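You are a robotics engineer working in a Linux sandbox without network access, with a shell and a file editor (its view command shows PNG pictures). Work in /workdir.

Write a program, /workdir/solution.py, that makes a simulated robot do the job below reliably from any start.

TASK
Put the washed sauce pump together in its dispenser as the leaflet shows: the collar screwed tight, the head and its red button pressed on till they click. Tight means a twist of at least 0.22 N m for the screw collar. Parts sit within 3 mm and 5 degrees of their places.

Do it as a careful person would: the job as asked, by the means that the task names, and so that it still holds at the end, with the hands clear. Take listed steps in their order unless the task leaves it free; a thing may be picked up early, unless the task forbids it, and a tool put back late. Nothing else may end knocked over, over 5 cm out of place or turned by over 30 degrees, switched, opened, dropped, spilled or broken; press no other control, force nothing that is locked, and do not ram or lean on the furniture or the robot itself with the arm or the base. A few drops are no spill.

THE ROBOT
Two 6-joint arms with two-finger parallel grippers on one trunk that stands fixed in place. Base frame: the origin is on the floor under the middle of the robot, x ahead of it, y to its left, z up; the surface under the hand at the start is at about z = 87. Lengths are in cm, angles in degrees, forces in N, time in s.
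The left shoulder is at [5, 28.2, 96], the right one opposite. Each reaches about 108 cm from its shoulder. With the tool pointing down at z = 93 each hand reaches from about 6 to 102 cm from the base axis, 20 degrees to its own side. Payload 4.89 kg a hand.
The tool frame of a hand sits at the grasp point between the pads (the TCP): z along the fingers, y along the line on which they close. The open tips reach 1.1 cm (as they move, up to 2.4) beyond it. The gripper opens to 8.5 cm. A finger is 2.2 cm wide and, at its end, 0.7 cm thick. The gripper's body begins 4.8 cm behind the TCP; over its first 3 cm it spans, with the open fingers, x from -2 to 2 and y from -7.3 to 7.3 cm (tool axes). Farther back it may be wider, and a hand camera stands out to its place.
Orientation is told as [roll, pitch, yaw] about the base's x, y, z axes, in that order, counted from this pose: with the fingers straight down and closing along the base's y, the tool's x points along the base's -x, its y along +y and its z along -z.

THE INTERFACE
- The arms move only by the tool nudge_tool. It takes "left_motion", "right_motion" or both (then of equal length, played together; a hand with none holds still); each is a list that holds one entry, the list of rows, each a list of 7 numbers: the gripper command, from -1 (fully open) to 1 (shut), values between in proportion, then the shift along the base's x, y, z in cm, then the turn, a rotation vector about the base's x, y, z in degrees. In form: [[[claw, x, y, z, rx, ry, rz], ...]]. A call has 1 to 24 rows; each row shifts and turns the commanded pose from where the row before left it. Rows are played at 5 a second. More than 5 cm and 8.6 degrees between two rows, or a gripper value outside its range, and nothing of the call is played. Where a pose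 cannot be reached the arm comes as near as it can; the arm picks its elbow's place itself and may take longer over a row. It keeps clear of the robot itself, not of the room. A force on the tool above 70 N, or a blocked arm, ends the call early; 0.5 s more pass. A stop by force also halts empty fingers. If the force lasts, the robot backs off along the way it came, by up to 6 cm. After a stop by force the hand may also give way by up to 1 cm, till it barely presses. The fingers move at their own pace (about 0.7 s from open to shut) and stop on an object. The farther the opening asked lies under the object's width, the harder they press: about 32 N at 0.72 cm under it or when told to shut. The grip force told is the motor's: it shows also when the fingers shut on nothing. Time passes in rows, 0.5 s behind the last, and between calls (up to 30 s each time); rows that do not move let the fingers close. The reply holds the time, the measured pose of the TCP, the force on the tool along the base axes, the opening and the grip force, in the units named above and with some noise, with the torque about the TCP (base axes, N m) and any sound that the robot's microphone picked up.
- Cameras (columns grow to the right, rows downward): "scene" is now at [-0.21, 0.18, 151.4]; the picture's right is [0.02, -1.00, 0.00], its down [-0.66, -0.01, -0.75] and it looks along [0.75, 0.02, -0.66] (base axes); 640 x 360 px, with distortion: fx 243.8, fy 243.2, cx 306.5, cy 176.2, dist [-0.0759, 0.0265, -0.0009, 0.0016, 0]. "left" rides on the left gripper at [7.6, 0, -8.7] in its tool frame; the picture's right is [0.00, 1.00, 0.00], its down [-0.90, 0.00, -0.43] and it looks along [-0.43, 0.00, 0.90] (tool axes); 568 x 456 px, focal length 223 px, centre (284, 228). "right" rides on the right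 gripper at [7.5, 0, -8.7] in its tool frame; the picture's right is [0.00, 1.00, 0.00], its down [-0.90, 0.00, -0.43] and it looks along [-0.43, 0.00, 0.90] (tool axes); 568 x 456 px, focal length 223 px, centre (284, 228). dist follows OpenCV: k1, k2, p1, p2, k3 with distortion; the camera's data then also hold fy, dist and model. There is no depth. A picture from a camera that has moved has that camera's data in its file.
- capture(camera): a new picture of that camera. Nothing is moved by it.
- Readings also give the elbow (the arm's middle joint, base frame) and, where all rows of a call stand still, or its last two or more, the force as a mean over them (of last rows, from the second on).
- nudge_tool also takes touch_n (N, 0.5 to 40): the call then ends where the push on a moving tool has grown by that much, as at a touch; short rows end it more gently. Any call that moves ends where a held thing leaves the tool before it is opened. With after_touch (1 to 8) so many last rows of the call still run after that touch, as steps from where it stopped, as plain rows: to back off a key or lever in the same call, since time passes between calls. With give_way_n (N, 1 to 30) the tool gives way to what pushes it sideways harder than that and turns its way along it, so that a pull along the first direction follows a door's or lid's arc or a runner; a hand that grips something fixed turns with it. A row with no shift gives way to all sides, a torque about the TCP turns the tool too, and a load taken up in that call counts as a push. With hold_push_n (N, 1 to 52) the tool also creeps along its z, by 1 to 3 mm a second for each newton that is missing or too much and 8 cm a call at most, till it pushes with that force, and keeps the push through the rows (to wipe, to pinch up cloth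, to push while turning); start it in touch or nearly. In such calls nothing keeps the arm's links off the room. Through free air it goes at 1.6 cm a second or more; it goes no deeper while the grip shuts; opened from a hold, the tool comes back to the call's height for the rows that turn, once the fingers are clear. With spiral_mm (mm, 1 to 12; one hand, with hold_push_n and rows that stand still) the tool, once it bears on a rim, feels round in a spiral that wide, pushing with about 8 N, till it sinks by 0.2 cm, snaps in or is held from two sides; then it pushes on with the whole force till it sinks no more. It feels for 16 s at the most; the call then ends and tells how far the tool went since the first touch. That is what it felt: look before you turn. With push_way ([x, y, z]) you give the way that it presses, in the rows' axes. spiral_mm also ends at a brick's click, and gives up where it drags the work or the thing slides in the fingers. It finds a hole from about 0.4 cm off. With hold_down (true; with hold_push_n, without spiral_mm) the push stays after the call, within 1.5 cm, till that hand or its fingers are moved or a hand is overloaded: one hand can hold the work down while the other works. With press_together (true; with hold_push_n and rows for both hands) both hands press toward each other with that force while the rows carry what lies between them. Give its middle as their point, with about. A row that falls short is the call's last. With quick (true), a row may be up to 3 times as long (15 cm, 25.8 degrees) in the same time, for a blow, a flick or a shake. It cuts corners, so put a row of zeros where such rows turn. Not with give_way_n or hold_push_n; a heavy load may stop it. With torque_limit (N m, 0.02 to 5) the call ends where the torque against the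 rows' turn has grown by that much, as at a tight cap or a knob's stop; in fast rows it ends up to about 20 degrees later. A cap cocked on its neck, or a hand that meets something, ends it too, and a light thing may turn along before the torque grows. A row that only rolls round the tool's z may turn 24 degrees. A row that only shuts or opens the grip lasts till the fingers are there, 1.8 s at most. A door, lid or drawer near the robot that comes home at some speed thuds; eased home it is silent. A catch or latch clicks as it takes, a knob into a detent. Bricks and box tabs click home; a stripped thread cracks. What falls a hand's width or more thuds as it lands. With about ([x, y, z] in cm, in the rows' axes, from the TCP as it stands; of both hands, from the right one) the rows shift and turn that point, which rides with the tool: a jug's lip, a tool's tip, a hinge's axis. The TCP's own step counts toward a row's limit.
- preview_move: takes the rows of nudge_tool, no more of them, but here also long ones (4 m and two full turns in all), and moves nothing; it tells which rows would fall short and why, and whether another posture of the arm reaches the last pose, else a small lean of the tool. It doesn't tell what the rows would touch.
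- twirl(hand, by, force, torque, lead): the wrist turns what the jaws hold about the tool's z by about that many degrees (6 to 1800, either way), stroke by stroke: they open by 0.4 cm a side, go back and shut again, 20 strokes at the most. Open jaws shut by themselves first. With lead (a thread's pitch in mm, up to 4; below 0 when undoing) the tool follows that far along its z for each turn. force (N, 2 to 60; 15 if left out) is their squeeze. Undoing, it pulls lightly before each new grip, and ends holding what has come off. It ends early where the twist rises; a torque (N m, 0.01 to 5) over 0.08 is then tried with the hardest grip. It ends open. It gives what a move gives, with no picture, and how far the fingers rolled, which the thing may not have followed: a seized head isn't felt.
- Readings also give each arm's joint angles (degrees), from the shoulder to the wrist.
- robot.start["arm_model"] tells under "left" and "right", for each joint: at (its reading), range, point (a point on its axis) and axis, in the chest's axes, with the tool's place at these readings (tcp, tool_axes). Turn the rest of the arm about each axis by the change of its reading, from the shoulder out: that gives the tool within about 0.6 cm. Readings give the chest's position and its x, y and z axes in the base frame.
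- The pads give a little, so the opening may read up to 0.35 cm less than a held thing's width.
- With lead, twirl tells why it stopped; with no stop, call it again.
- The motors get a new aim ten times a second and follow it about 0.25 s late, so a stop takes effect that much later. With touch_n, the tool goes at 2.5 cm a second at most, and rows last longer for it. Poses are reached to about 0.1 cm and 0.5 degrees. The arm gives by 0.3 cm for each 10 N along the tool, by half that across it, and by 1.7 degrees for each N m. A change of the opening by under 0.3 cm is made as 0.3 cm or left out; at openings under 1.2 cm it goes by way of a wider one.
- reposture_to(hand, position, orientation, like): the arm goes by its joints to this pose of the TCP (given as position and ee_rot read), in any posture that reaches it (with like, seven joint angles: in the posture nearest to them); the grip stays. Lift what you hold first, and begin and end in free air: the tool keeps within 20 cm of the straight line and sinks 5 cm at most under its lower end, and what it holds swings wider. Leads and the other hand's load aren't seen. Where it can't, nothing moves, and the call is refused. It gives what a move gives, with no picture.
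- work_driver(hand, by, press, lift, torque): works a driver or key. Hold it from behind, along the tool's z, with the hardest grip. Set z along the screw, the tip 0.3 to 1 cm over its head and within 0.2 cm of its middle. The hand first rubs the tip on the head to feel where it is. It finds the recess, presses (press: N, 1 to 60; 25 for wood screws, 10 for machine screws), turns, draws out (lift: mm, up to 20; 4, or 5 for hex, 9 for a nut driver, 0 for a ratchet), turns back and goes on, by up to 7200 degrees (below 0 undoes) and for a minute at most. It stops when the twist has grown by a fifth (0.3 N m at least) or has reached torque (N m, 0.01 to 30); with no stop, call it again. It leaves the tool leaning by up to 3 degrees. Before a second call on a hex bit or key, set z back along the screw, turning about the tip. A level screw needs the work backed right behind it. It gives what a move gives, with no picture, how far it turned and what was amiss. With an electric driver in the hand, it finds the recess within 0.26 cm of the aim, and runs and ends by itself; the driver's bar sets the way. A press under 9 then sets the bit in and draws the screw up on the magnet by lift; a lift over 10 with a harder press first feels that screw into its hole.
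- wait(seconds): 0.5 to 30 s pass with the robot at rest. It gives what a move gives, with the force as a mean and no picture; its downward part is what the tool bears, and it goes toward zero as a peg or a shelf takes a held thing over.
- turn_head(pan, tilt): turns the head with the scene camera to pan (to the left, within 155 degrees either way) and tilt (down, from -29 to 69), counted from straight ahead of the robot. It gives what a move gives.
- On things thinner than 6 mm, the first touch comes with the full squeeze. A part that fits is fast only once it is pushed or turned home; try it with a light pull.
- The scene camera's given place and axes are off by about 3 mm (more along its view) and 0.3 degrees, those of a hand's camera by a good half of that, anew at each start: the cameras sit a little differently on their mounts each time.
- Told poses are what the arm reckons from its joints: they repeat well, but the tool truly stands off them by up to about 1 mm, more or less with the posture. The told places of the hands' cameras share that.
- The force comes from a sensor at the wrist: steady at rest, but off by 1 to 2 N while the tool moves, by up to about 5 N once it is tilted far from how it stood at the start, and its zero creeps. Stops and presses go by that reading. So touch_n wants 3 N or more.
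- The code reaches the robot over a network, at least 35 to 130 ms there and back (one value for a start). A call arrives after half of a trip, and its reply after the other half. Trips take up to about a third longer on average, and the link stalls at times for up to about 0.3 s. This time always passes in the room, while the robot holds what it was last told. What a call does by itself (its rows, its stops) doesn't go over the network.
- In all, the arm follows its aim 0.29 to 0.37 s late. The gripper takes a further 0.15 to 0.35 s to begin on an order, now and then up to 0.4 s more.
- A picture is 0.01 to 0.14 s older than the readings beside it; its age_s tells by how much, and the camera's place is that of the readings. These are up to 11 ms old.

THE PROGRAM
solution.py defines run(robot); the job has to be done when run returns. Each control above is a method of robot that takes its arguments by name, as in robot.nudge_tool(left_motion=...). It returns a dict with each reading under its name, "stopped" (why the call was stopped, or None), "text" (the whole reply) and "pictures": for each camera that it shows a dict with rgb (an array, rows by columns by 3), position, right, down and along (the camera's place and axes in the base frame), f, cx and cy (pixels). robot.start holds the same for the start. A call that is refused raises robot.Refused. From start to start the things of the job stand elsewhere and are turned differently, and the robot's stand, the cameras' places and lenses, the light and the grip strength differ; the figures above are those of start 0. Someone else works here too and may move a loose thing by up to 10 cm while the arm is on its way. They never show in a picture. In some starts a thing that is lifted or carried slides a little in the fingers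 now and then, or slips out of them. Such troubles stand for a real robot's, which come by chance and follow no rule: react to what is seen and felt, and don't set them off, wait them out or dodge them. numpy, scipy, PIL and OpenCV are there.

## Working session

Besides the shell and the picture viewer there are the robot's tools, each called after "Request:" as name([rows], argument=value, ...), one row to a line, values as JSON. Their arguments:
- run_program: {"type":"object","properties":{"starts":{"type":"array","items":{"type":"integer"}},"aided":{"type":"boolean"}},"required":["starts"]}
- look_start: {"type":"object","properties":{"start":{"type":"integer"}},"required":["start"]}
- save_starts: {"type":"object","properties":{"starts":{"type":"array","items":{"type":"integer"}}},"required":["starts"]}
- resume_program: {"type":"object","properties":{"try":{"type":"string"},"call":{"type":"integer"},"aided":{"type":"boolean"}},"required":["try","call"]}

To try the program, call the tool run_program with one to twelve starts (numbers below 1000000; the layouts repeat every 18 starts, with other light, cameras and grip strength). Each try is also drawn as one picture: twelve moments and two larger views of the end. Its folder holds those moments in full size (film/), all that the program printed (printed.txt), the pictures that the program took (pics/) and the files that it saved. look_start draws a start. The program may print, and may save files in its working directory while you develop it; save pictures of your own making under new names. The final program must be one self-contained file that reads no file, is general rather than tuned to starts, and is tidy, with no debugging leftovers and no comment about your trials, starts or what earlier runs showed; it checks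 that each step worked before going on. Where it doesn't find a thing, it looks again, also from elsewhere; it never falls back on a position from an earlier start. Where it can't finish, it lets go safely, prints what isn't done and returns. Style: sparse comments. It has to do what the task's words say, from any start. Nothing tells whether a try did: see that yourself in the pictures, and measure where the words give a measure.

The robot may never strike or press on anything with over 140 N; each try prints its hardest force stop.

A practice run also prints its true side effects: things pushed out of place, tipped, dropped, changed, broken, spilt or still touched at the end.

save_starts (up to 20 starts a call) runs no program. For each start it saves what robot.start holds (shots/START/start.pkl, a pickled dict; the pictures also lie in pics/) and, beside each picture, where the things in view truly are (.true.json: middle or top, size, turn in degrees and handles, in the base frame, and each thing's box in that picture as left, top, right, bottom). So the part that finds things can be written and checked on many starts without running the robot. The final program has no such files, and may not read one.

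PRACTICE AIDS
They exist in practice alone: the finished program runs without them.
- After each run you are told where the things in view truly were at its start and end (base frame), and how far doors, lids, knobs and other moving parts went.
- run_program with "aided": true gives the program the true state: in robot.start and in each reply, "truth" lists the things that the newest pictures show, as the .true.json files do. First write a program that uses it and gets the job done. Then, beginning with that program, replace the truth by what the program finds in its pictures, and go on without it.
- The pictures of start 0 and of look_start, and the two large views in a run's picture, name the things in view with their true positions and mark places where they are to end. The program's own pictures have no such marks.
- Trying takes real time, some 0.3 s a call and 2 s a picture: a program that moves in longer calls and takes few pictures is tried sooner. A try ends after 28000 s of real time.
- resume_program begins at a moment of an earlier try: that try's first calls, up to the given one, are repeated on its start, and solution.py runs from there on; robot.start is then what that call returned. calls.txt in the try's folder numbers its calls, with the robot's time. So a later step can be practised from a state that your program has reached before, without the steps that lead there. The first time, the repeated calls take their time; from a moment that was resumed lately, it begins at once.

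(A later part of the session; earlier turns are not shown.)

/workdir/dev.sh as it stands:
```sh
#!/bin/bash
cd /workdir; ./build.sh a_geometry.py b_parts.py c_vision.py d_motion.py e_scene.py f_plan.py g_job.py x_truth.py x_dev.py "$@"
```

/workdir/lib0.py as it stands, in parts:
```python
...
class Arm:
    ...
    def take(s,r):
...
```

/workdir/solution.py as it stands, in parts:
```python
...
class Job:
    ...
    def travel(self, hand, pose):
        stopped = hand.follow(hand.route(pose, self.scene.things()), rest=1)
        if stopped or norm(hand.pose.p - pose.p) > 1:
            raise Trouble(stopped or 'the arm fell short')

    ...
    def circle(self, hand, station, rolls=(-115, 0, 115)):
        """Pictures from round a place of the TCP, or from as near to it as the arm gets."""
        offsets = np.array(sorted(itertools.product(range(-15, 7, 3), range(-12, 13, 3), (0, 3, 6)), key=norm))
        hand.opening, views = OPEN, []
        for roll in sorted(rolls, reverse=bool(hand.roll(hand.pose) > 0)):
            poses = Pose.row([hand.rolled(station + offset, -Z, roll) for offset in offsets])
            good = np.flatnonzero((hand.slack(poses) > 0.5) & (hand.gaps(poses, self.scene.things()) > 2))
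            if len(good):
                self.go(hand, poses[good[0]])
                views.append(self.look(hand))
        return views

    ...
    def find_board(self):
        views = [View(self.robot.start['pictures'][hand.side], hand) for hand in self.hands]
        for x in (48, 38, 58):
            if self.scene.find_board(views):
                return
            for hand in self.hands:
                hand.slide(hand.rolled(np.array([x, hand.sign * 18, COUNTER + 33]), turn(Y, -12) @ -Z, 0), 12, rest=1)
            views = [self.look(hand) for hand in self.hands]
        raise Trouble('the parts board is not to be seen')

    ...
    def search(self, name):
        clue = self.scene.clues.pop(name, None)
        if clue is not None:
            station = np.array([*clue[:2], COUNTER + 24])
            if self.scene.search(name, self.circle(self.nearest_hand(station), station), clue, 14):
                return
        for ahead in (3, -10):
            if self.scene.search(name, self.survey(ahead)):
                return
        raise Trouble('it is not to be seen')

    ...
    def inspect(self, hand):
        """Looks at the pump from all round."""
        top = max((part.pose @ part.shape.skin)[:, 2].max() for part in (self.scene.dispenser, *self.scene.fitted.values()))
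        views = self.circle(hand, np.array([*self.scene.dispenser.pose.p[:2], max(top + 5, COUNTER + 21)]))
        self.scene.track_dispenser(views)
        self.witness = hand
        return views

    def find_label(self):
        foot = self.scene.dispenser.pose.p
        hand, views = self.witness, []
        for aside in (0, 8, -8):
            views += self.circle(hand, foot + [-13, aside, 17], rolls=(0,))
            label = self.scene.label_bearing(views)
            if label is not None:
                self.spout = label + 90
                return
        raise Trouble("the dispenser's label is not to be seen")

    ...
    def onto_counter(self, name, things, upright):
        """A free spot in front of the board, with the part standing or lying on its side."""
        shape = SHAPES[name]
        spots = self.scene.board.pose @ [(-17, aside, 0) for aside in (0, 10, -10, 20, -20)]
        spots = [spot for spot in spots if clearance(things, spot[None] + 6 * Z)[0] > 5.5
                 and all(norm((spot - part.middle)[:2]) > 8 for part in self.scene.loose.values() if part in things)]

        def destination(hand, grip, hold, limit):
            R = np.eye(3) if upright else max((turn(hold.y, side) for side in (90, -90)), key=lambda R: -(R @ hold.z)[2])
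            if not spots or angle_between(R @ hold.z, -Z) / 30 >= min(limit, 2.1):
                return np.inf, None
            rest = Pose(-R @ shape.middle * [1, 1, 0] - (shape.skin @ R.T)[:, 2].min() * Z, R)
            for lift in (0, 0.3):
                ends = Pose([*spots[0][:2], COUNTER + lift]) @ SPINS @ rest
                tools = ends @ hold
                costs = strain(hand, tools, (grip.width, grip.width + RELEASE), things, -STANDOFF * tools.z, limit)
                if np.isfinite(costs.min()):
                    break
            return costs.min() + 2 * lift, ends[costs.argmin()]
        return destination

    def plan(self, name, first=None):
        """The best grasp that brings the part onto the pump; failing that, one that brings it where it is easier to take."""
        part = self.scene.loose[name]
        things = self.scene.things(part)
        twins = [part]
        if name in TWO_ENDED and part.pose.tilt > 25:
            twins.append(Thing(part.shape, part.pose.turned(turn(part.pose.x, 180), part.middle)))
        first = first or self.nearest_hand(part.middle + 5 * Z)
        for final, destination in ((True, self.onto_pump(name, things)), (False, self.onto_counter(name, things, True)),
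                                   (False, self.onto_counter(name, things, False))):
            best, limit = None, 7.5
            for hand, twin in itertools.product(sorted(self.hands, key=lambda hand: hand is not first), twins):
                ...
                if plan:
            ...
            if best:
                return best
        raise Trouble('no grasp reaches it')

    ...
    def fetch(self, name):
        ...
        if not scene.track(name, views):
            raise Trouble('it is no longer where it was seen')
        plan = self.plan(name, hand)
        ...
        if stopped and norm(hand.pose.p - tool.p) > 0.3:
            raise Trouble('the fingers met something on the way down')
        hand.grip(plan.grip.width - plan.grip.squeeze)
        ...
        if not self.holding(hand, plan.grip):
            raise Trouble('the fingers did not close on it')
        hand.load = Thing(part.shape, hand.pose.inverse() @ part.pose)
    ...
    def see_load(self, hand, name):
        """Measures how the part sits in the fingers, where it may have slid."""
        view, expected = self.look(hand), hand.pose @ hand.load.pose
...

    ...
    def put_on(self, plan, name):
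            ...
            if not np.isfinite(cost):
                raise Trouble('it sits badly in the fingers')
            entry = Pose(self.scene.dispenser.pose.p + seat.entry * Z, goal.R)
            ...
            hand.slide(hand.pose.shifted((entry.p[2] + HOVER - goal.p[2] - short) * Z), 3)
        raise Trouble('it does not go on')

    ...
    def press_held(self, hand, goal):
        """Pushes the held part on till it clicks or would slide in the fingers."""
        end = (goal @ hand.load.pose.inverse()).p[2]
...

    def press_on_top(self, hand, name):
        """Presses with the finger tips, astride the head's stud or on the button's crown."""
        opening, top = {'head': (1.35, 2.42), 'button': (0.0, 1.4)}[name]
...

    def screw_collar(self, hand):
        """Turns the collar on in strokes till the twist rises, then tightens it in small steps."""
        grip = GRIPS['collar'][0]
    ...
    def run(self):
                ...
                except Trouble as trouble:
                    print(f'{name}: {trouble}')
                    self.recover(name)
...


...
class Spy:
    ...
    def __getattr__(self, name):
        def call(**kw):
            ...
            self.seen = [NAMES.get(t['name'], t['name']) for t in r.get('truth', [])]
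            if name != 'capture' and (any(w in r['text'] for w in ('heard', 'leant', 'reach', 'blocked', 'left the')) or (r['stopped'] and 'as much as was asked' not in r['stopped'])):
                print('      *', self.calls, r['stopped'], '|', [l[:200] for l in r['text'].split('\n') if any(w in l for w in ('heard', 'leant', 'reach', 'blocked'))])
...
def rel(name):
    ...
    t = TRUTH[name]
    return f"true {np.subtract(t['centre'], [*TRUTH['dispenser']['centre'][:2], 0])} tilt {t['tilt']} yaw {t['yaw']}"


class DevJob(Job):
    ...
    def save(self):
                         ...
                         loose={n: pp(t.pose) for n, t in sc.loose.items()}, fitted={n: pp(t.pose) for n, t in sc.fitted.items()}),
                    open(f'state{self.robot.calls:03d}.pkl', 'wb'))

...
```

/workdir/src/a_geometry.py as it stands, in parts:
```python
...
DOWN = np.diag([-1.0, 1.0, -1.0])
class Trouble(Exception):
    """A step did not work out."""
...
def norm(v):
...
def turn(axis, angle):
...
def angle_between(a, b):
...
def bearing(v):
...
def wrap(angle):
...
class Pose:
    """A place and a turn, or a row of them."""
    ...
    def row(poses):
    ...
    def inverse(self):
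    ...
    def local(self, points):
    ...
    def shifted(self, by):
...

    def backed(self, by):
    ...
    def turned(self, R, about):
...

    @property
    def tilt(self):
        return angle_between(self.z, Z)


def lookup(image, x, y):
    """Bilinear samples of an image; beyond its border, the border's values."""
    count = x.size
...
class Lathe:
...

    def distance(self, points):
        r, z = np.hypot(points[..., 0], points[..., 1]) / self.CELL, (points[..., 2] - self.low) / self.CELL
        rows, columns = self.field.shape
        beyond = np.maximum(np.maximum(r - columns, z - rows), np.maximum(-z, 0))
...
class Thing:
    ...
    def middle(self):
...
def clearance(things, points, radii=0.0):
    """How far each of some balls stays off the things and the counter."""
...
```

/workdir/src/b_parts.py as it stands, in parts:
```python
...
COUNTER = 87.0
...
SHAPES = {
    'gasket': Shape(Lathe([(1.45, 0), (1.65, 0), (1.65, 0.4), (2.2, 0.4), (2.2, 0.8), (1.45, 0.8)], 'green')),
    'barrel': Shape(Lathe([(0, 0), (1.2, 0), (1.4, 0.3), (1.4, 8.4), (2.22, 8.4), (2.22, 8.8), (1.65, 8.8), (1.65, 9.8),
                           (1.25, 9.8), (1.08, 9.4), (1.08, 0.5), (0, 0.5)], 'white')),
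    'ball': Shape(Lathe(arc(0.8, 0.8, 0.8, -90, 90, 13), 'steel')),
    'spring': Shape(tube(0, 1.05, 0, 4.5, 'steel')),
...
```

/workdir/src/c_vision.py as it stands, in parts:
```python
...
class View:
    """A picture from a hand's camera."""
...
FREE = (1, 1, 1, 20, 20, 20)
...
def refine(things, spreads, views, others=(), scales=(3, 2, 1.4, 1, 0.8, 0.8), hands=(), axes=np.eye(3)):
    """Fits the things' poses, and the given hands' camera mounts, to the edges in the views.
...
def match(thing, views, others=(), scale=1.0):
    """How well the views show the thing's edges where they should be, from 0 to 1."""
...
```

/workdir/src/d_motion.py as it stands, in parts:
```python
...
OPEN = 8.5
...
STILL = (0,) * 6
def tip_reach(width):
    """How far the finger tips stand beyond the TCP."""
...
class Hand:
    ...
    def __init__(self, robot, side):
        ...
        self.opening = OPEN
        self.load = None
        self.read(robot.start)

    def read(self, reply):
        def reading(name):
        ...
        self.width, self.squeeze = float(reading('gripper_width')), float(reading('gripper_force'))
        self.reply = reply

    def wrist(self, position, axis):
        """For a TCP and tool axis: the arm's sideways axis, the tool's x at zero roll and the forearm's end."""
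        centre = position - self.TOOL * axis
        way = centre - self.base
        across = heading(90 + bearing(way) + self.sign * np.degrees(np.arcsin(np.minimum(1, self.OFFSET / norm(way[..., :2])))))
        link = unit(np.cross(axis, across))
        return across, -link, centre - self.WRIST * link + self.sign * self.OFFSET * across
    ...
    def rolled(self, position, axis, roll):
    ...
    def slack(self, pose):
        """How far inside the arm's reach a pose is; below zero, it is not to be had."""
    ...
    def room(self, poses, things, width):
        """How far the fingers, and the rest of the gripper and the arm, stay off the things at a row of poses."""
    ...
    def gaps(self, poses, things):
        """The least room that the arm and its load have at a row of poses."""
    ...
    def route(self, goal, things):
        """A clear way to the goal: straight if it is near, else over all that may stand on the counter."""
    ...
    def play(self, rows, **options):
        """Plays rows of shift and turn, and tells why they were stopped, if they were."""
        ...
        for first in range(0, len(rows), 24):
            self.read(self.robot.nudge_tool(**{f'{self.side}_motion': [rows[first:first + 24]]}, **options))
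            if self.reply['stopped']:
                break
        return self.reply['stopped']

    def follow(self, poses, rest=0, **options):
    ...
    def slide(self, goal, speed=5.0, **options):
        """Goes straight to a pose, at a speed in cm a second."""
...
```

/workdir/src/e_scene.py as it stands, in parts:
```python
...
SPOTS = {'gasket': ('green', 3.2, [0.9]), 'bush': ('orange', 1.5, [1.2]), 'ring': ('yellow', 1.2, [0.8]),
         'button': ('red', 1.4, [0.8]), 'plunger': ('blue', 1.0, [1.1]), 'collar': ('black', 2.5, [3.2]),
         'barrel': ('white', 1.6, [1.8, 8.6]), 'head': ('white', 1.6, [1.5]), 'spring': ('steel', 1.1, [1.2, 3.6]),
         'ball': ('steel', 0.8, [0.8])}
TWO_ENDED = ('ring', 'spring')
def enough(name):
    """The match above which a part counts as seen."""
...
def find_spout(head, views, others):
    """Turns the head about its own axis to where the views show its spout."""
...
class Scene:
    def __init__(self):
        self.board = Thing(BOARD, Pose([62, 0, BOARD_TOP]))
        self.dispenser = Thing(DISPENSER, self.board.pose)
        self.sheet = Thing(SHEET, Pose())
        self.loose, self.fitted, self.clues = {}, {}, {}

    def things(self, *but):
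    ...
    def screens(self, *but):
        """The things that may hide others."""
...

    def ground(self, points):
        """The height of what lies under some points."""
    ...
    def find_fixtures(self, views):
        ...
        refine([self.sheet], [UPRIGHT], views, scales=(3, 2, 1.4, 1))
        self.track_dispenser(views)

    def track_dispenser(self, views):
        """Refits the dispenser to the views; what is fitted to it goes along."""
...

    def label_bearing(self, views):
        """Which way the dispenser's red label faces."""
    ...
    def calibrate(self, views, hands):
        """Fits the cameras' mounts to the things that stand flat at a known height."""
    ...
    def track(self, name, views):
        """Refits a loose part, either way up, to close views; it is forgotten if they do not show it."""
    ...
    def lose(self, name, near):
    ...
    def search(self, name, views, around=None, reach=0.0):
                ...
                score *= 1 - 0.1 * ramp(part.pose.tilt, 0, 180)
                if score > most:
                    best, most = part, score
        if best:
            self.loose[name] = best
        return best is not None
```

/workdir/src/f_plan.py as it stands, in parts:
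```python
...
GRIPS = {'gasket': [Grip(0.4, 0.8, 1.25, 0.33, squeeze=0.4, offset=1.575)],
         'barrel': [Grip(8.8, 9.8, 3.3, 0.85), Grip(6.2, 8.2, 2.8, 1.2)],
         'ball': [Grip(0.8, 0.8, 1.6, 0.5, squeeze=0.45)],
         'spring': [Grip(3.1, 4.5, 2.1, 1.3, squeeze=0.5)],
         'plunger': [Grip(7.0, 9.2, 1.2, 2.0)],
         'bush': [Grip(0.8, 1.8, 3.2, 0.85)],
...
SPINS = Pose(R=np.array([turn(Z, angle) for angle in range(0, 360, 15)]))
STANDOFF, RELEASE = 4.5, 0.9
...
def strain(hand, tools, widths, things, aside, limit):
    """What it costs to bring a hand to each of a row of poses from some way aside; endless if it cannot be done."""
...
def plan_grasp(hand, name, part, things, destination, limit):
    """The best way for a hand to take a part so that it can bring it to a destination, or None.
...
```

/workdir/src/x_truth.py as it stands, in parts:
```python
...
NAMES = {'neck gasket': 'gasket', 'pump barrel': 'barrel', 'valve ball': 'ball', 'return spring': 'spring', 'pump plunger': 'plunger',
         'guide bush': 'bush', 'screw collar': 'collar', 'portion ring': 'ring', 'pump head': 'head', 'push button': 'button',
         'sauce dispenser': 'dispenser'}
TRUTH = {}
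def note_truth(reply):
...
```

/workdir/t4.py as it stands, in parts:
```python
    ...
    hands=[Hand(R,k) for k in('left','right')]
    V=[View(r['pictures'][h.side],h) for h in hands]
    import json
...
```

```bash
cd /workdir; python3 - <<'E'
def sub(f,a,b,n=1):
    s=open(f).read(); assert s.count(a)>=1,(f,a); open(f,'w').write(s.replace(a,b) if n==0 else s.replace(a,b,n))
f='src/d_motion.py'
sub(f,'''        self.load = None
        self.read(robot.start)
''','''        self.load = None
        self.clicks = 0
        self.read(robot.start)
''')
sub(f,'''        self.reply = reply

''','''        self.reply = reply
        self.clicks += any(line.startswith('heard') and ('snap' in line or 'click' in line) for line in reply['text'].splitlines())

    @property
    def holding(self):
        return self.width > self.opening + 0.15

''')
sub(f,'''            if self.reply['stopped']:
                break
''','''            if self.load and not self.holding:
                raise Trouble('it slipped out of the fingers')
            if self.reply['stopped']:
                break
''')
f='src/e_scene.py'
sub(f,'''        self.loose, self.fitted, self.clues = {}, {}, {}
''','''        self.loose, self.fitted = {}, {}
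        self.clues = {}  # where a missing part was last
        self.misses = []  # where the fingers shut on nothing
''')
sub(f,'''        if best:
            self.loose[name] = best
''','''        if best:
            self.loose[name] = best
            self.clues.pop(name, None)
''')
sub(f,'''                if score > most:
''','''                if score > most and sum(norm(part.middle - miss) < 1 for miss in self.misses) < 2:
''')
sub(f,'''    def ground(self, points):''','''    def pump(self):
        return [self.dispenser, *self.fitted.values()]

    def ground(self, points):''')
sub('src/a_geometry.py','''    def distance(self, points):
        return self.shape.distance(self.pose.local(points))
''','''    @property
    def top(self):
        return (self.pose @ self.shape.skin)[:, 2].max()

    def distance(self, points):
        return self.shape.distance(self.pose.local(points))
''')
E
cat > src/g_job.py <<'E'


# ---------------------------------------------------------------- the job

@dataclass(frozen=True)
class Seat:
    """Heights of a part's bottom over the dispenser's foot."""
    height: float  # where it is let go
    entry: float  # where it first meets the pump
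    fall: float  # how far above its height the fingers may have to let it go
    leeway: float  # how far above its height it may come to a stop and still be on its way home


SEATS = {'gasket': Seat(10.8, 11.2, 0.3, 0.25), 'barrel': Seat(3.2, 11.6, 3.0, 1.2), 'ball': Seat(12.75, 13.0, 0.7, 0.4),
         'spring': Seat(10.0, 13.0, 1.6, 1.2), 'plunger': Seat(10.0, 13.0, 0.1, 1.2), 'bush': Seat(12.2, 19.4, 0.5, 0.45),
         'collar': Seat(10.85, 15.3, 0.5, 0.5), 'ring': Seat(14.45, 19.4, 1.5, 1.2), 'head': Seat(18.15, 19.4, 0.1, 1.15),
         'button': Seat(20.55, 21.25, 0.1, 0.45)}
COLLAR_TRAVEL = 0.9
HOVER = 2.5
TRIES = 9


class Job:
    def __init__(self, robot):
        self.robot = robot
        self.hands = [Hand(robot, 'left'), Hand(robot, 'right')]
        self.scene = Scene()
        self.parked = set()
        self.witness = None  # the hand whose camera last measured the pump
        self.grip = None  # how the carried part is held
        self.spout = None
        self.clicked = set()

    # -- getting about

    def look(self, hand):
        return View(self.robot.capture(camera=hand.side)['pictures'][hand.side], hand)

    def travel(self, hand, pose):
        stopped = hand.follow(hand.route(pose, self.scene.things()), rest=1)
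        if stopped or norm(hand.pose.p - pose.p) > 1:
            raise Trouble(stopped or 'the arm fell short')

    def park(self, hand):
        if hand not in self.parked:
            self.travel(hand, hand.rolled(np.array([38.0, hand.sign * 48, COUNTER + 33]), -Z, 0))
            self.parked.add(hand)

    def go(self, hand, pose):
        self.park(self.hands[hand is self.hands[0]])
        self.parked.discard(hand)
        self.travel(hand, pose)

    def first_free(self, hand, poses):
        """The first of some poses that the arm reaches with room to spare, or None."""
        poses = Pose.row(poses)
        good = np.flatnonzero((hand.slack(poses) > 0.5) & (hand.gaps(poses, self.scene.things()) > 2))
        return poses[good[0]] if len(good) else None

    def circle(self, hand, station, rolls=(-115, 0, 115)):
        """Pictures from round a place of the TCP, or from as near to it as the arm gets."""
        offsets = np.array(sorted(itertools.product(range(-15, 7, 3), range(-12, 13, 3), (0, 3, 6)), key=norm))
        views = []
        if not hand.load:
            hand.opening = OPEN
        for roll in sorted(rolls, reverse=bool(hand.roll(hand.pose) > 0)):
            pose = self.first_free(hand, [hand.rolled(station + offset, -Z, roll) for offset in offsets])
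            if pose:
                self.go(hand, pose)
                views.append(self.look(hand))
        return views

    def nearest_hand(self, point):
        return max(self.hands, key=lambda hand: min(hand.slack(hand.rolled(point, -Z, 0)), 6) + 0.1 * hand.sign * point[1])

    # -- finding things

    def find_board(self):
        views = [View(self.robot.start['pictures'][hand.side], hand) for hand in self.hands]
        for x in (48, 38, 58):
            if self.scene.find_board(views):
                return
            for hand in self.hands:
                hand.slide(hand.rolled(np.array([x, hand.sign * 18, COUNTER + 33]), turn(Y, -12) @ -Z, 0), 12, rest=1)
            views = [self.look(hand) for hand in self.hands]
        raise Trouble('the parts board is not to be seen')

    def survey(self, ahead=3.0):
        """Pictures of the whole work place from both hands."""
        views = []
        for hand in sorted(self.hands, key=lambda hand: hand in self.parked):
            for aside in (27, 8):
                views += self.circle(hand, self.scene.board.pose @ [ahead, hand.sign * aside, 23])
        return views

    def take_stock(self):
        scene = self.scene
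        self.find_board()
        views = self.survey()
        scene.find_fixtures(views)
        scene.calibrate(views, self.hands)
        for name in SPOTS:
            scene.search(name, views)
        scene.calibrate(views, self.hands)

    def search(self, name):
        """Looks for a part round where it was last, then all over the work place."""
        clue = self.scene.clues.get(name)
        if clue is not None:
            station = np.array([*clue[:2], COUNTER + 24])
            if self.scene.search(name, self.circle(self.nearest_hand(station), station), clue, 14):
                return
        for ahead in (3, -12):
            if self.scene.search(name, self.survey(ahead)):
                return
        raise Trouble('it is not to be seen')

    def inspect(self, hand):
        """Looks at the pump from all round."""
        top = max(part.top for part in self.scene.pump())
        views = self.circle(hand, np.array([*self.scene.dispenser.pose.p[:2], max(top + 5, COUNTER + 21)]))
        self.scene.track_dispenser(views)
        self.witness = hand
        return views

    def look_down_bore(self, hand):
        tools = [hand.rolled(self.scene.dispenser.pose.p + 18 * Z, -Z, roll) for roll in range(-135, 136, 15)]
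        tools = [tool.shifted(-7.6 * tool.x) for tool in tools]
        pose = self.first_free(hand, sorted(tools, key=lambda tool: abs(hand.roll(tool) - hand.roll(hand.pose))))
        if not pose:
            raise Trouble('the camera does not get over the bore')
        self.go(hand, pose)
        return self.look(hand)

    def find_label(self):
        views = []
        for aside in (0, 8, -8):
            views += self.circle(self.witness, self.scene.dispenser.pose.p + [-13, aside, 17], rolls=(0,))
            label = self.scene.label_bearing(views)
            if label is not None:
                return label
        raise Trouble("the dispenser's label is not to be seen")

    # -- planning

    def seat(self, name):
        return Pose(self.scene.dispenser.pose.p + SEATS[name].height * Z, turn(Z, self.spout if name == 'head' else 0))

    def onto_pump(self, name, things):
        seat = SEATS[name]
        goals = self.seat(name) @ (SPINS[:1] if name == 'head' else SPINS)
        lifts = np.arange(0, seat.fall + 0.01, 0.05)

        def destination(hand, grip, hold, limit):
            widths = grip.width, grip.width + RELEASE
            if (180 - hold.tilt) / 30 >= limit:
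                return np.inf, None
            tools = (goals[0] @ hold).shifted(lifts[:, None] * Z)
            tight = np.flatnonzero(np.minimum(*[hand.room(tools, self.scene.pump(), width)[0] for width in widths]) < 0.075)
            if len(tight) and tight[-1] == len(lifts) - 1:
                return np.inf, None
            lift = lifts[tight[-1] + 1] if len(tight) else 0
            ends = goals.shifted(lift * Z)
            costs = strain(hand, ends @ hold, widths, things, (seat.entry + HOVER - seat.height - lift) * Z, limit)
            return costs.min() + 0.3 * lift + (180 - hold.tilt) / 150, ends[costs.argmin()]
        return destination

    def onto_counter(self, name, things, upright):
        """A free spot in front of the board, with the part standing or lying on its side."""
        shape = SHAPES[name]
        spots = self.scene.board.pose @ [(-17, aside, 0) for aside in (0, 10, -10, 20, -20)]
        spots = [spot for spot in spots if clearance(things, spot[None] + 6 * Z)[0] > 5.5
                 and all(norm((spot - part.middle)[:2]) > 8 for other, part in self.scene.loose.items() if other != name)]

        def destination(hand, grip, hold, limit):
            R = np.eye(3) if upright else max((turn(hold.y, side) for side in (90, -90)), key=lambda R: -(R @ hold.z)[2])
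            if not spots or angle_between(R @ hold.z, -Z) / 30 >= min(limit, 2.1):
                return np.inf, None
            rest = Pose(-R @ shape.middle * [1, 1, 0] - (shape.skin @ R.T)[:, 2].min() * Z, R)
            for lift in (0, 0.3):
                ends = Pose([*spots[0][:2], COUNTER + lift]) @ SPINS @ rest
                tools = ends @ hold
                costs = strain(hand, tools, (grip.width, grip.width + RELEASE), things, -STANDOFF * tools.z, limit)
                if np.isfinite(costs.min()):
                    break
            return costs.min() + 2 * lift, ends[costs.argmin()]
        return destination

    def plan(self, name, first=None):
        """The best grasp that brings the part onto the pump; failing that, one that brings it where it is easier to take."""
        part = self.scene.loose[name]
        things = self.scene.things(part)
        twins = [part]
        if name in TWO_ENDED and part.pose.tilt > 25:
            twins.append(Thing(part.shape, part.pose.turned(turn(part.pose.x, 180), part.middle)))
        first = first or self.nearest_hand(part.middle + 5 * Z)
        for final, destination in ((True, self.onto_pump(name, things)), (False, self.onto_counter(name, things, True)),
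                                   (False, self.onto_counter(name, things, False))):
            best, limit = None, 7.5
            for hand, twin in itertools.product(sorted(self.hands, key=lambda hand: hand is not first), twins):
                plan = plan_grasp(hand, name, twin, things, destination, limit - 0.5 * (hand is not first and best is not None))
                if plan:
                    best, limit, plan.final, self.scene.loose[name] = plan, plan.cost, final, twin
            if best:
                return best
        raise Trouble('no grasp reaches it')

    # -- handling

    def close_in(self, name):
        """Measures a part from near by and brings the open fingers over it."""
        scene = self.scene
        if name not in scene.loose:
            self.search(name)
        hand = self.plan(name).hand
        if hand is not self.witness:
            self.inspect(hand)
        part = scene.loose[name]
        if not scene.track(name, self.circle(hand, np.array([*part.middle[:2], max(part.top + 6, part.middle[2] + 10)]))):
            raise Trouble('it is no longer where it was seen')
        plan = self.plan(name, hand)
        hand, part = plan.hand, scene.loose[name]
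        hand.opening = plan.opening
        self.go(hand, (part.pose @ plan.hold).backed(STANDOFF))
        if match(part, [self.look(hand)], scene.screens(part)) < 0.4 * enough(name):
            scene.lose(name, part.middle)
            raise Trouble('it is no longer where it was seen')
        return plan

    def pick_up(self, name, plan):
        hand, grip, part = plan.hand, plan.grip, self.scene.loose[name]
        tool = part.pose @ plan.hold
        if grip.offset:
            stopped = hand.slide(tool.backed(0.7), 2, touch_n=4) or hand.slide(tool.backed(-0.2), 0.3, touch_n=3)
        else:
            stopped = hand.slide(tool, 1.5, touch_n=4)
        if stopped and norm(hand.pose.p - tool.p) > 0.3:
            raise Trouble('the fingers met something on the way down')
        hand.grip(grip.width - grip.squeeze)
        if not hand.holding or abs(hand.width - grip.width + 0.1) > 0.4:
            self.scene.misses.append(part.middle)
            raise Trouble('the fingers did not close on it')
        load = Thing(part.shape, hand.pose.inverse() @ part.pose)
        load.pose = load.pose.shifted((plan.hold.local(part.shape.middle) - load.middle) * Y)
        if name == 'ball':
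            load.pose = load.pose.turned(DOWN @ load.pose.R.T, load.middle)
        hand.load, self.grip = load, grip
        self.scene.lose(name, part.middle)
        if hand.slide(hand.pose.shifted(4 * Z), 4):
            raise Trouble('it does not lift')

    def see_load(self, hand, name):
        """Measures how the part sits in the fingers, where it may have slid."""
        view, expected = self.look(hand), hand.pose @ hand.load.pose
        fits = []
        for slid in (0, 0.5, 1.0):
            part = Thing(hand.load.shape, expected.shifted(-slid * Z))
            refine([part], [(0.08, 0.03, 0.3 if slid else 0.08, 0.3, 2, 2)], [view], axes=hand.pose.R)
            fits.append((match(part, [view]) - 0.05 * bool(slid), part))
        score, part = max(fits, key=lambda fit: fit[0])
        if score > enough(name):
            hand.load.pose = hand.pose.inverse() @ part.pose
        return view

    def let_go(self, hand):
        hand.load = None
        hand.grip(hand.width + RELEASE)
        hand.slide(hand.pose.backed(STANDOFF))

    def set_down(self, hand, name):
        for upright in (True, False):
            cost, goal = self.onto_counter(name, self.scene.things(), upright)(hand, self.grip, hand.load.pose.inverse(), 9)
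            if np.isfinite(cost):
                break
        else:
            raise Trouble('there is no place to set it down')
        self.go(hand, (goal @ hand.load.pose.inverse()).shifted(4 * Z))
        self.see_load(hand, name)
        hand.slide((goal @ hand.load.pose.inverse()).shifted(-0.2 * Z), 1, touch_n=3)
        self.scene.loose[name] = Thing(hand.load.shape, hand.pose @ hand.load.pose)
        self.scene.clues.pop(name, None)
        self.let_go(hand)

    def line_up(self, hand, name):
        """Brings the held part over the pump; returns where it enters and where it is to be let go."""
        scene = self.scene
        for _ in range(2):
            cost, goal = self.onto_pump(name, scene.things())(hand, self.grip, hand.load.pose.inverse(), 9)
            if not np.isfinite(cost):
                raise Trouble('it sits badly in the fingers')
            entry = Pose(scene.dispenser.pose.p + SEATS[name].entry * Z, goal.R)
            if name == 'bush':
                entry = entry.shifted((scene.fitted['plunger'].pose @ [0, 0, 9.4] - entry.p) * [1, 1, 0])
            top = max(part.top for part in scene.pump())
            self.go(hand, entry.shifted((HOVER + max(top - entry.p[2], 0)) * Z) @ hand.load.pose.inverse())
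            view = self.see_load(hand, name)
            if match(scene.dispenser, [view], [*scene.fitted.values(), Thing(hand.load.shape, hand.pose @ hand.load.pose)]) > 0.12:
                return entry, goal
            self.inspect(hand)
        raise Trouble('the dispenser is not where it was seen')

    def put_on(self, hand, name):
        """Lowers the held part to its seat on the pump."""
        for _ in range(2):
            entry, goal = self.line_up(hand, name)
            hold, depth = hand.load.pose.inverse(), entry.p[2] - goal.p[2]
            hand.slide(entry.shifted(max(0.6, -depth) * Z) @ hold, 3, rest=1)
            hand.slide(entry.shifted(max(0.5, -depth) * Z) @ hold, 1)
            stopped = hand.slide(entry.shifted(-min(0.8, depth) * Z) @ hold, 0.5, touch_n=4)
            if not stopped and depth > 1.5:
                stopped = hand.slide(goal.shifted(0.6 * Z) @ hold, 1.5, touch_n=6)
            if not stopped and name != 'ball':
                hand.slide(goal.shifted(-0.2 * Z) @ hold, 0.4, touch_n=4)
            if (hand.pose @ hand.load.pose).p[2] > goal.p[2] + SEATS[name].leeway:
                hand.play([STILL] * 2, hold_push_n=8, spiral_mm=4, push_way=[0, 0, -1])
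            if (hand.pose @ hand.load.pose).p[2] < goal.p[2] + SEATS[name].leeway:
                return goal
            hand.slide(hand.pose.shifted((entry.p[2] + HOVER - (hand.pose @ hand.load.pose).p[2]) * Z), 3)
        raise Trouble('it does not go on')

    def press_held(self, hand, goal):
        """Pushes the held part on till it clicks or would slide in the fingers."""
        end, clicks = (goal @ hand.load.pose.inverse()).p[2], hand.clicks
        for _ in range(14):
            hand.play([(0, 0, -0.1, 0, 0, 0)] * 2)
            if hand.clicks > clicks or hand.force[2] > 28 or hand.pose.p[2] < end - 0.1:
                break
        hand.play([(0, 0, max(hand.force[2] - 2, 0) / 90, 0, 0, 0)] * 3)

    # -- checking

    def sits(self, name, height=0.0, above=0.3):
        """Whether the part is seen at a height over its seat. If it is seen askew on the pump, it counts as loose."""
        scene = self.scene
        if name in ('ball', 'spring'):
            self.look_down_bore(self.witness)
            return True
        part = scene.fitted[name] = Thing(SHAPES[name], self.seat(name).shifted(height * Z))
        views = self.inspect(self.witness)
        del scene.fitted[name]
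        seat, others, fits = self.seat(name).shifted(height * Z), scene.screens(), []
        for lift in np.arange(0, above + 0.3, 0.5):
            found = Thing(part.shape, seat.shifted(lift * Z))
            refine([found], [FREE], views, others)
            if name == 'head':
                find_spout(found, views, others)
            fits.append((match(found, views, others), found))
        score, found = max(fits, key=lambda fit: fit[0])
        if score < enough(name):
            return False
        off = found.pose.p - seat.p
        if -0.3 < off[2] < above and norm(off[:2]) < 0.4 and found.pose.tilt < 5:
            scene.fitted[name] = found
            if name == 'barrel':
                self.look_down_bore(self.witness)
            return True
        scene.loose[name] = found
        scene.clues.pop(name, None)
        return False

    # -- the steps; each is repeated till it tells that its work is done

    def fit(self, name):
        scene = self.scene
        if name == 'head' and self.spout is None:
            self.spout = self.find_label() + 90
        at_pump = name in scene.clues and norm((scene.clues[name] - scene.dispenser.pose.p)[:2]) < 4
        if at_pump and self.sits(name, above=SEATS[name].leeway if name in ('head', 'button') else 0.3):
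            return True
        plan = self.close_in(name)
        hand = plan.hand
        self.pick_up(name, plan)
        if not plan.final:
            self.set_down(hand, name)
            return False
        clicks = hand.clicks
        goal = self.put_on(hand, name)
        if name in ('head', 'button'):
            self.press_held(hand, goal)
        if hand.clicks > clicks:
            self.clicked.add(name)
        scene.lose(name, goal.p)
        self.let_go(hand)
        return False

    def press(self, name):
        """Presses with the finger tips, astride the head's stud or on the button's crown."""
        hand, part = self.witness, self.scene.fitted[name]
        if name in self.clicked and part.pose.p[2] < self.seat(name).p[2] + 0.25:
            return True
        hand.opening, top = {'head': (1.35, 2.42), 'button': (0.0, 1.4)}[name]
        tools = Pose(part.pose.p, turn(Z, bearing(part.pose.x))) @ SPINS[::12] @ Pose((top + tip_reach(hand.opening) + 1.5) * Z, DOWN)
        self.go(hand, tools[np.argmin(np.abs(hand.roll(tools)))])
        clicks = hand.clicks
        hand.slide(hand.pose.shifted(-1.8 * Z), 0.8, touch_n=4)
        hand.play([STILL] * 8, hold_push_n=34)
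        if hand.clicks > clicks:
            self.clicked.add(name)
        hand.slide(hand.pose.backed(STANDOFF))
        if not self.sits(name, above=SEATS[name].leeway):
            self.scene.fitted[name] = self.scene.loose.pop(name, part)
        return False

    def aim(self, name):
        """Turns the head on its stem till the spout points to the right of the label."""
        hand, head, grip = self.witness, self.scene.fitted[name], GRIPS[name][0]
        off = wrap(self.spout - bearing(head.pose.x))
        if abs(off) < 2:
            return True
        tools = Pose(head.pose.p, turn(Z, bearing(head.pose.x))) @ SPINS[::12] @ Pose((1.0 + tip_reach(grip.width)) * Z, DOWN)
        tool = tools[np.argmin(np.abs(hand.roll(tools) + off / 2))]
        hand.opening = grip.width + 2
        self.go(hand, tool.backed(STANDOFF))
        hand.slide(tool, 2, touch_n=4)
        hand.grip(grip.width - 0.5)
        hand.slide(hand.pose.turned(turn(Z, off), hand.pose.p), rest=1)
        self.let_go(hand)
        if not self.sits(name):
            self.scene.fitted[name] = self.scene.loose.pop(name, head)
        return False

    def screw(self, name):
        """Turns the collar on in strokes till the twist rises, then tightens it in small steps."""
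        hand, grip, collar = self.witness, GRIPS[name][0], self.scene.fitted[name]
        station = self.seat(name).p + (3.3 - COLLAR_TRAVEL + tip_reach(grip.width)) * Z
        hand.opening, total, twist = grip.width + 1.2, 0.0, 0.0
        self.go(hand, hand.rolled(station + 5 * Z, -Z, 130))
        hand.slide(hand.rolled(station, -Z, 130), 2.5, touch_n=6)
        for _ in range(8):
            hand.grip(0)
            if abs(hand.width - grip.width) > 0.4:
                raise Trouble('the fingers did not close on it')
            start, rest = hand.roll(hand.pose), hand.torque[2]
            step = 20 if total < 800 else 8
            if hand.play([(0, 0, -0.3 * step / 360, 0, 0, -step)] * (240 // step), torque_limit=0.12):
                for _ in range(20):
                    hand.play([(0, 0, 0, 0, 0, -1.5), STILL, STILL])
                    twist = hand.torque[2] - rest
                    if twist > 0.36:
                        break
            if twist > 0.3:
                break
            back = 130 - hand.roll(hand.pose)
            total += start - hand.roll(hand.pose)
            hand.grip(grip.width + 1.2)
            hand.play([(0, 0, 0, 0, 0, back / 12)] * 12)
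            hand.slide(hand.rolled(station, -Z, 130))
        self.let_go(hand)
        if not self.sits(name, -COLLAR_TRAVEL):
            self.scene.fitted[name] = self.scene.loose.pop(name, collar)
            raise Trouble('it is not seen screwed down')
        return twist > 0.3

    def recover(self, name):
        """Frees the hands after a trouble; a part that is still held is set down."""
        for hand in self.hands:
            if hand.load and hand.holding:
                self.set_down(hand, name)
            elif hand not in self.parked:
                if hand.load:
                    self.scene.lose(name, hand.pose.p)
                self.let_go(hand)

    def insist(self, step, name):
        troubled = False
        for _ in range(TRIES):
            try:
                if troubled:
                    self.recover(name)
                troubled = False
                if step(name):
                    return True
            except (Trouble, self.robot.Refused) as trouble:
                print(f'{name}: {trouble}')
                troubled = True
        return False

    def run(self):
        after = {'collar': [self.screw], 'head': [self.press, self.aim], 'button': [self.press]}
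        steps = [(step, name) for name in SEATS for step in (self.fit, *after.get(name, []))]
        self.take_stock()
        while steps and self.insist(*steps[0]):
            del steps[0]
        if steps:
            print('Not done:', ', '.join(f'{step.__name__} the {name}' for step, name in steps))
        for hand in self.hands:
            self.park(hand)


def run(robot):
    Job(robot).run()
E
cat > src/x_dev.py <<'E'


import sys, traceback
np.set_printoptions(precision=2, suppress=True, linewidth=220)
LOG = open('log.txt', 'w')
BRIEF = []


def log(*a):
    print(*a, file=LOG, flush=True)


def brief(*a):
    log(*a)
    print(*a)


def rel(name):
    if name not in TRUTH or 'dispenser' not in TRUTH:
        return ''
    t = TRUTH[name]
    return f"true {np.subtract(t['centre'], [*TRUTH['dispenser']['centre'][:2], 0])} tilt {t['tilt']} yaw {t['yaw']}"


class Spy:
    def __init__(self, robot):
        self.robot, self.start, self.shots, self.calls, self.Refused = robot, robot.start, [], 0, robot.Refused
        self.seen = []
        note_truth(robot.start)

    def __getattr__(self, name):
        def call(**kw):
            r = getattr(self.robot, name)(**kw)
            self.calls += 1
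            note_truth(r)
            self.seen = [NAMES.get(t['name'], t['name']) for t in r.get('truth', [])]
            if name == 'nudge_tool':
                side = 'left' if 'left_motion' in kw else 'right'
                stack = [f.name for f in traceback.extract_stack()[:-1] if f.name not in ('run', 'insist', 'play', 'follow', 'slide', 'travel', 'wrapped', '<module>')]
                extra = [l[:160] for l in r['text'].split('\n') if any(w in l for w in ('heard', 'leant', 'reach', 'blocked', 'spiral', 'since the first'))]
                stop = r['stopped'] and ('TOUCH' if 'as much as was asked' in r['stopped'] else r['stopped'][:130])
                log(f"      {self.calls} t{r['time_s']:.0f} {'>'.join(stack[-2:])} {side[0]} {np.array(r[side + '_position'])} {np.array(r[side + '_ee_rot']).round()} w {r[side + '_gripper_width']} "
                    f"F {np.array(r[side + '_contact_force'])} Tz {r[side + '_torque'][2]}", stop or '', extra or '')
            return r
        return call


def after(cls, name):
    def deco(f):
        old = getattr(cls, name)
        def wrapped(self, *a, **k):
            r = old(self, *a, **k)
            f(r, self, *a, **k)
            return r
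        setattr(cls, name, wrapped)
    return deco


def err(name, part):
    return f"err {part.middle - TRUTH[name]['centre']} tilt {part.pose.tilt:.1f}/{TRUTH[name]['tilt']}" if name in TRUTH and part else ''


@after(Scene, 'search')
def _(r, sc, name, views, around=None, reach=0):
    p = sc.loose.get(name)
    log('  search', name, around, r, p and p.middle, p and round(match(p, views, sc.screens(p)), 2), err(name, p))


@after(Scene, 'track')
def _(r, sc, name, views):
    p = sc.loose.get(name)
    log('  track', name, r, p and p.middle, p and round(match(p, views, sc.screens(p)), 2), err(name, p))


@after(Scene, 'label_bearing')
def _(r, sc, views):
    log('  label', r, 'board', bearing(sc.board.pose.x))


@after(Scene, 'track_dispenser')
def _(r, sc, views):
    log('  dispenser', sc.dispenser.pose.p, sc.dispenser.pose.p[:2] - TRUTH['dispenser']['centre'][:2] if 'dispenser' in TRUTH else '')


@after(Job, 'plan')
def _(p, job, name, first=None):
    tool = job.scene.loose[name].pose @ p.hold
    log(f'  plan {name} {p.hand.side} cost {p.cost:.2f} final {p.final} lean {180 - tool.tilt:.0f}/{180 - (p.goal @ p.hold).tilt:.0f} open {p.opening:.2f} hold {p.hold.p}')


@after(Job, 'sits')
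def _(r, job, name, *a, **k):
    p = job.scene.fitted.get(name) or job.scene.loose.get(name)
    log('  sits', name, r, p and f'{p.pose.p - job.seat(name).p} tilt {p.pose.tilt:.1f} yaw {bearing(p.pose.x):.1f}', '|', rel(name))


class DevJob(Job):
    def look(self, hand):
        r = self.robot.capture(camera=hand.side)
        pic = dict(r['pictures'][hand.side])
        view = View(pic, hand)
        pic['png'] = cv2.imencode('.png', pic.pop('rgb'))[1]
        self.robot.shots.append(dict(tag=getattr(self, 'now', ''), call=self.robot.calls, side=hand.side, pic=pic, p=hand.pose.p, R=hand.pose.R, width=hand.width,
                                     why=[f.name for f in traceback.extract_stack()[:-1] if f.name not in ('wrapped', 'circle')][-1], seen=self.robot.seen,
                                     truth=dict(TRUTH), mount=(hand.mount.p, hand.mount.R), load=hand.load and (hand.load.pose.p, hand.load.pose.R),
                                     dispenser=self.scene.dispenser.pose.p, fitted={n: (t.pose.p, t.pose.R) for n, t in self.scene.fitted.items()}))
        return view

    def see_load(self, hand, name):
        before = Thing(hand.load.shape, hand.pose @ hand.load.pose)
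        view = super().see_load(hand, name)
        part = Thing(hand.load.shape, hand.pose @ hand.load.pose)
        log(f'  load {name} m {match(before, [view]):.2f}>{match(part, [view]):.2f} before {err(name, before)} after {err(name, part)} w {hand.width}',
            f'disp {match(self.scene.dispenser, [view], [*self.scene.fitted.values(), part]):.2f}')
        if name in TRUTH and (norm(before.middle - TRUTH[name]['centre']) > 0.3 or (name != 'ball' and abs(before.pose.tilt - TRUTH[name]['tilt']) > 3)):
            brief(f'SLID {name} call {self.robot.calls} before {err(name, before)} after {err(name, part)}')
        return view

    def insist(self, step, name):
        self.now = name
        log(f'== {step.__name__} {name} call {self.robot.calls}')
        self.save()
        return super().insist(step, name)

    def recover(self, name):
        log('  RECOVER', name, sys.exc_info()[1] or '', self.robot.calls)
        print(f'  (call {self.robot.calls})')
        self.save()
        super().recover(name)

    def save(self):
        sc = self.scene
        pp = lambda t: (np.array(t.p), np.array(t.R))
        pickle.dump(dict(mount=[pp(h.mount) for h in self.hands], fix=[pp(t.pose) for t in (sc.board, sc.dispenser, sc.sheet)],
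                         loose={n: pp(t.pose) for n, t in sc.loose.items()}, fitted={n: pp(t.pose) for n, t in sc.fitted.items()}),
                    open(f'state{self.robot.calls:03d}.pkl', 'wb'))


_trouble_init = Trouble.__init__


def trouble_init(self, *a):
    log('  TROUBLE', *a)
    _trouble_init(self, *a)


Trouble.__init__ = trouble_init


def run(robot):
    spy = Spy(robot)
    try:
        DevJob(spy).run()
    finally:
        pickle.dump(spy.shots, open('dev.pkl', 'wb'))
E
./dev.sh; df -h /workdir | tail -1; du -sh runs/019_start9
```

```text
/dev/vda        252G  2.5G   79G   4% /
80M	runs/019_start9
```

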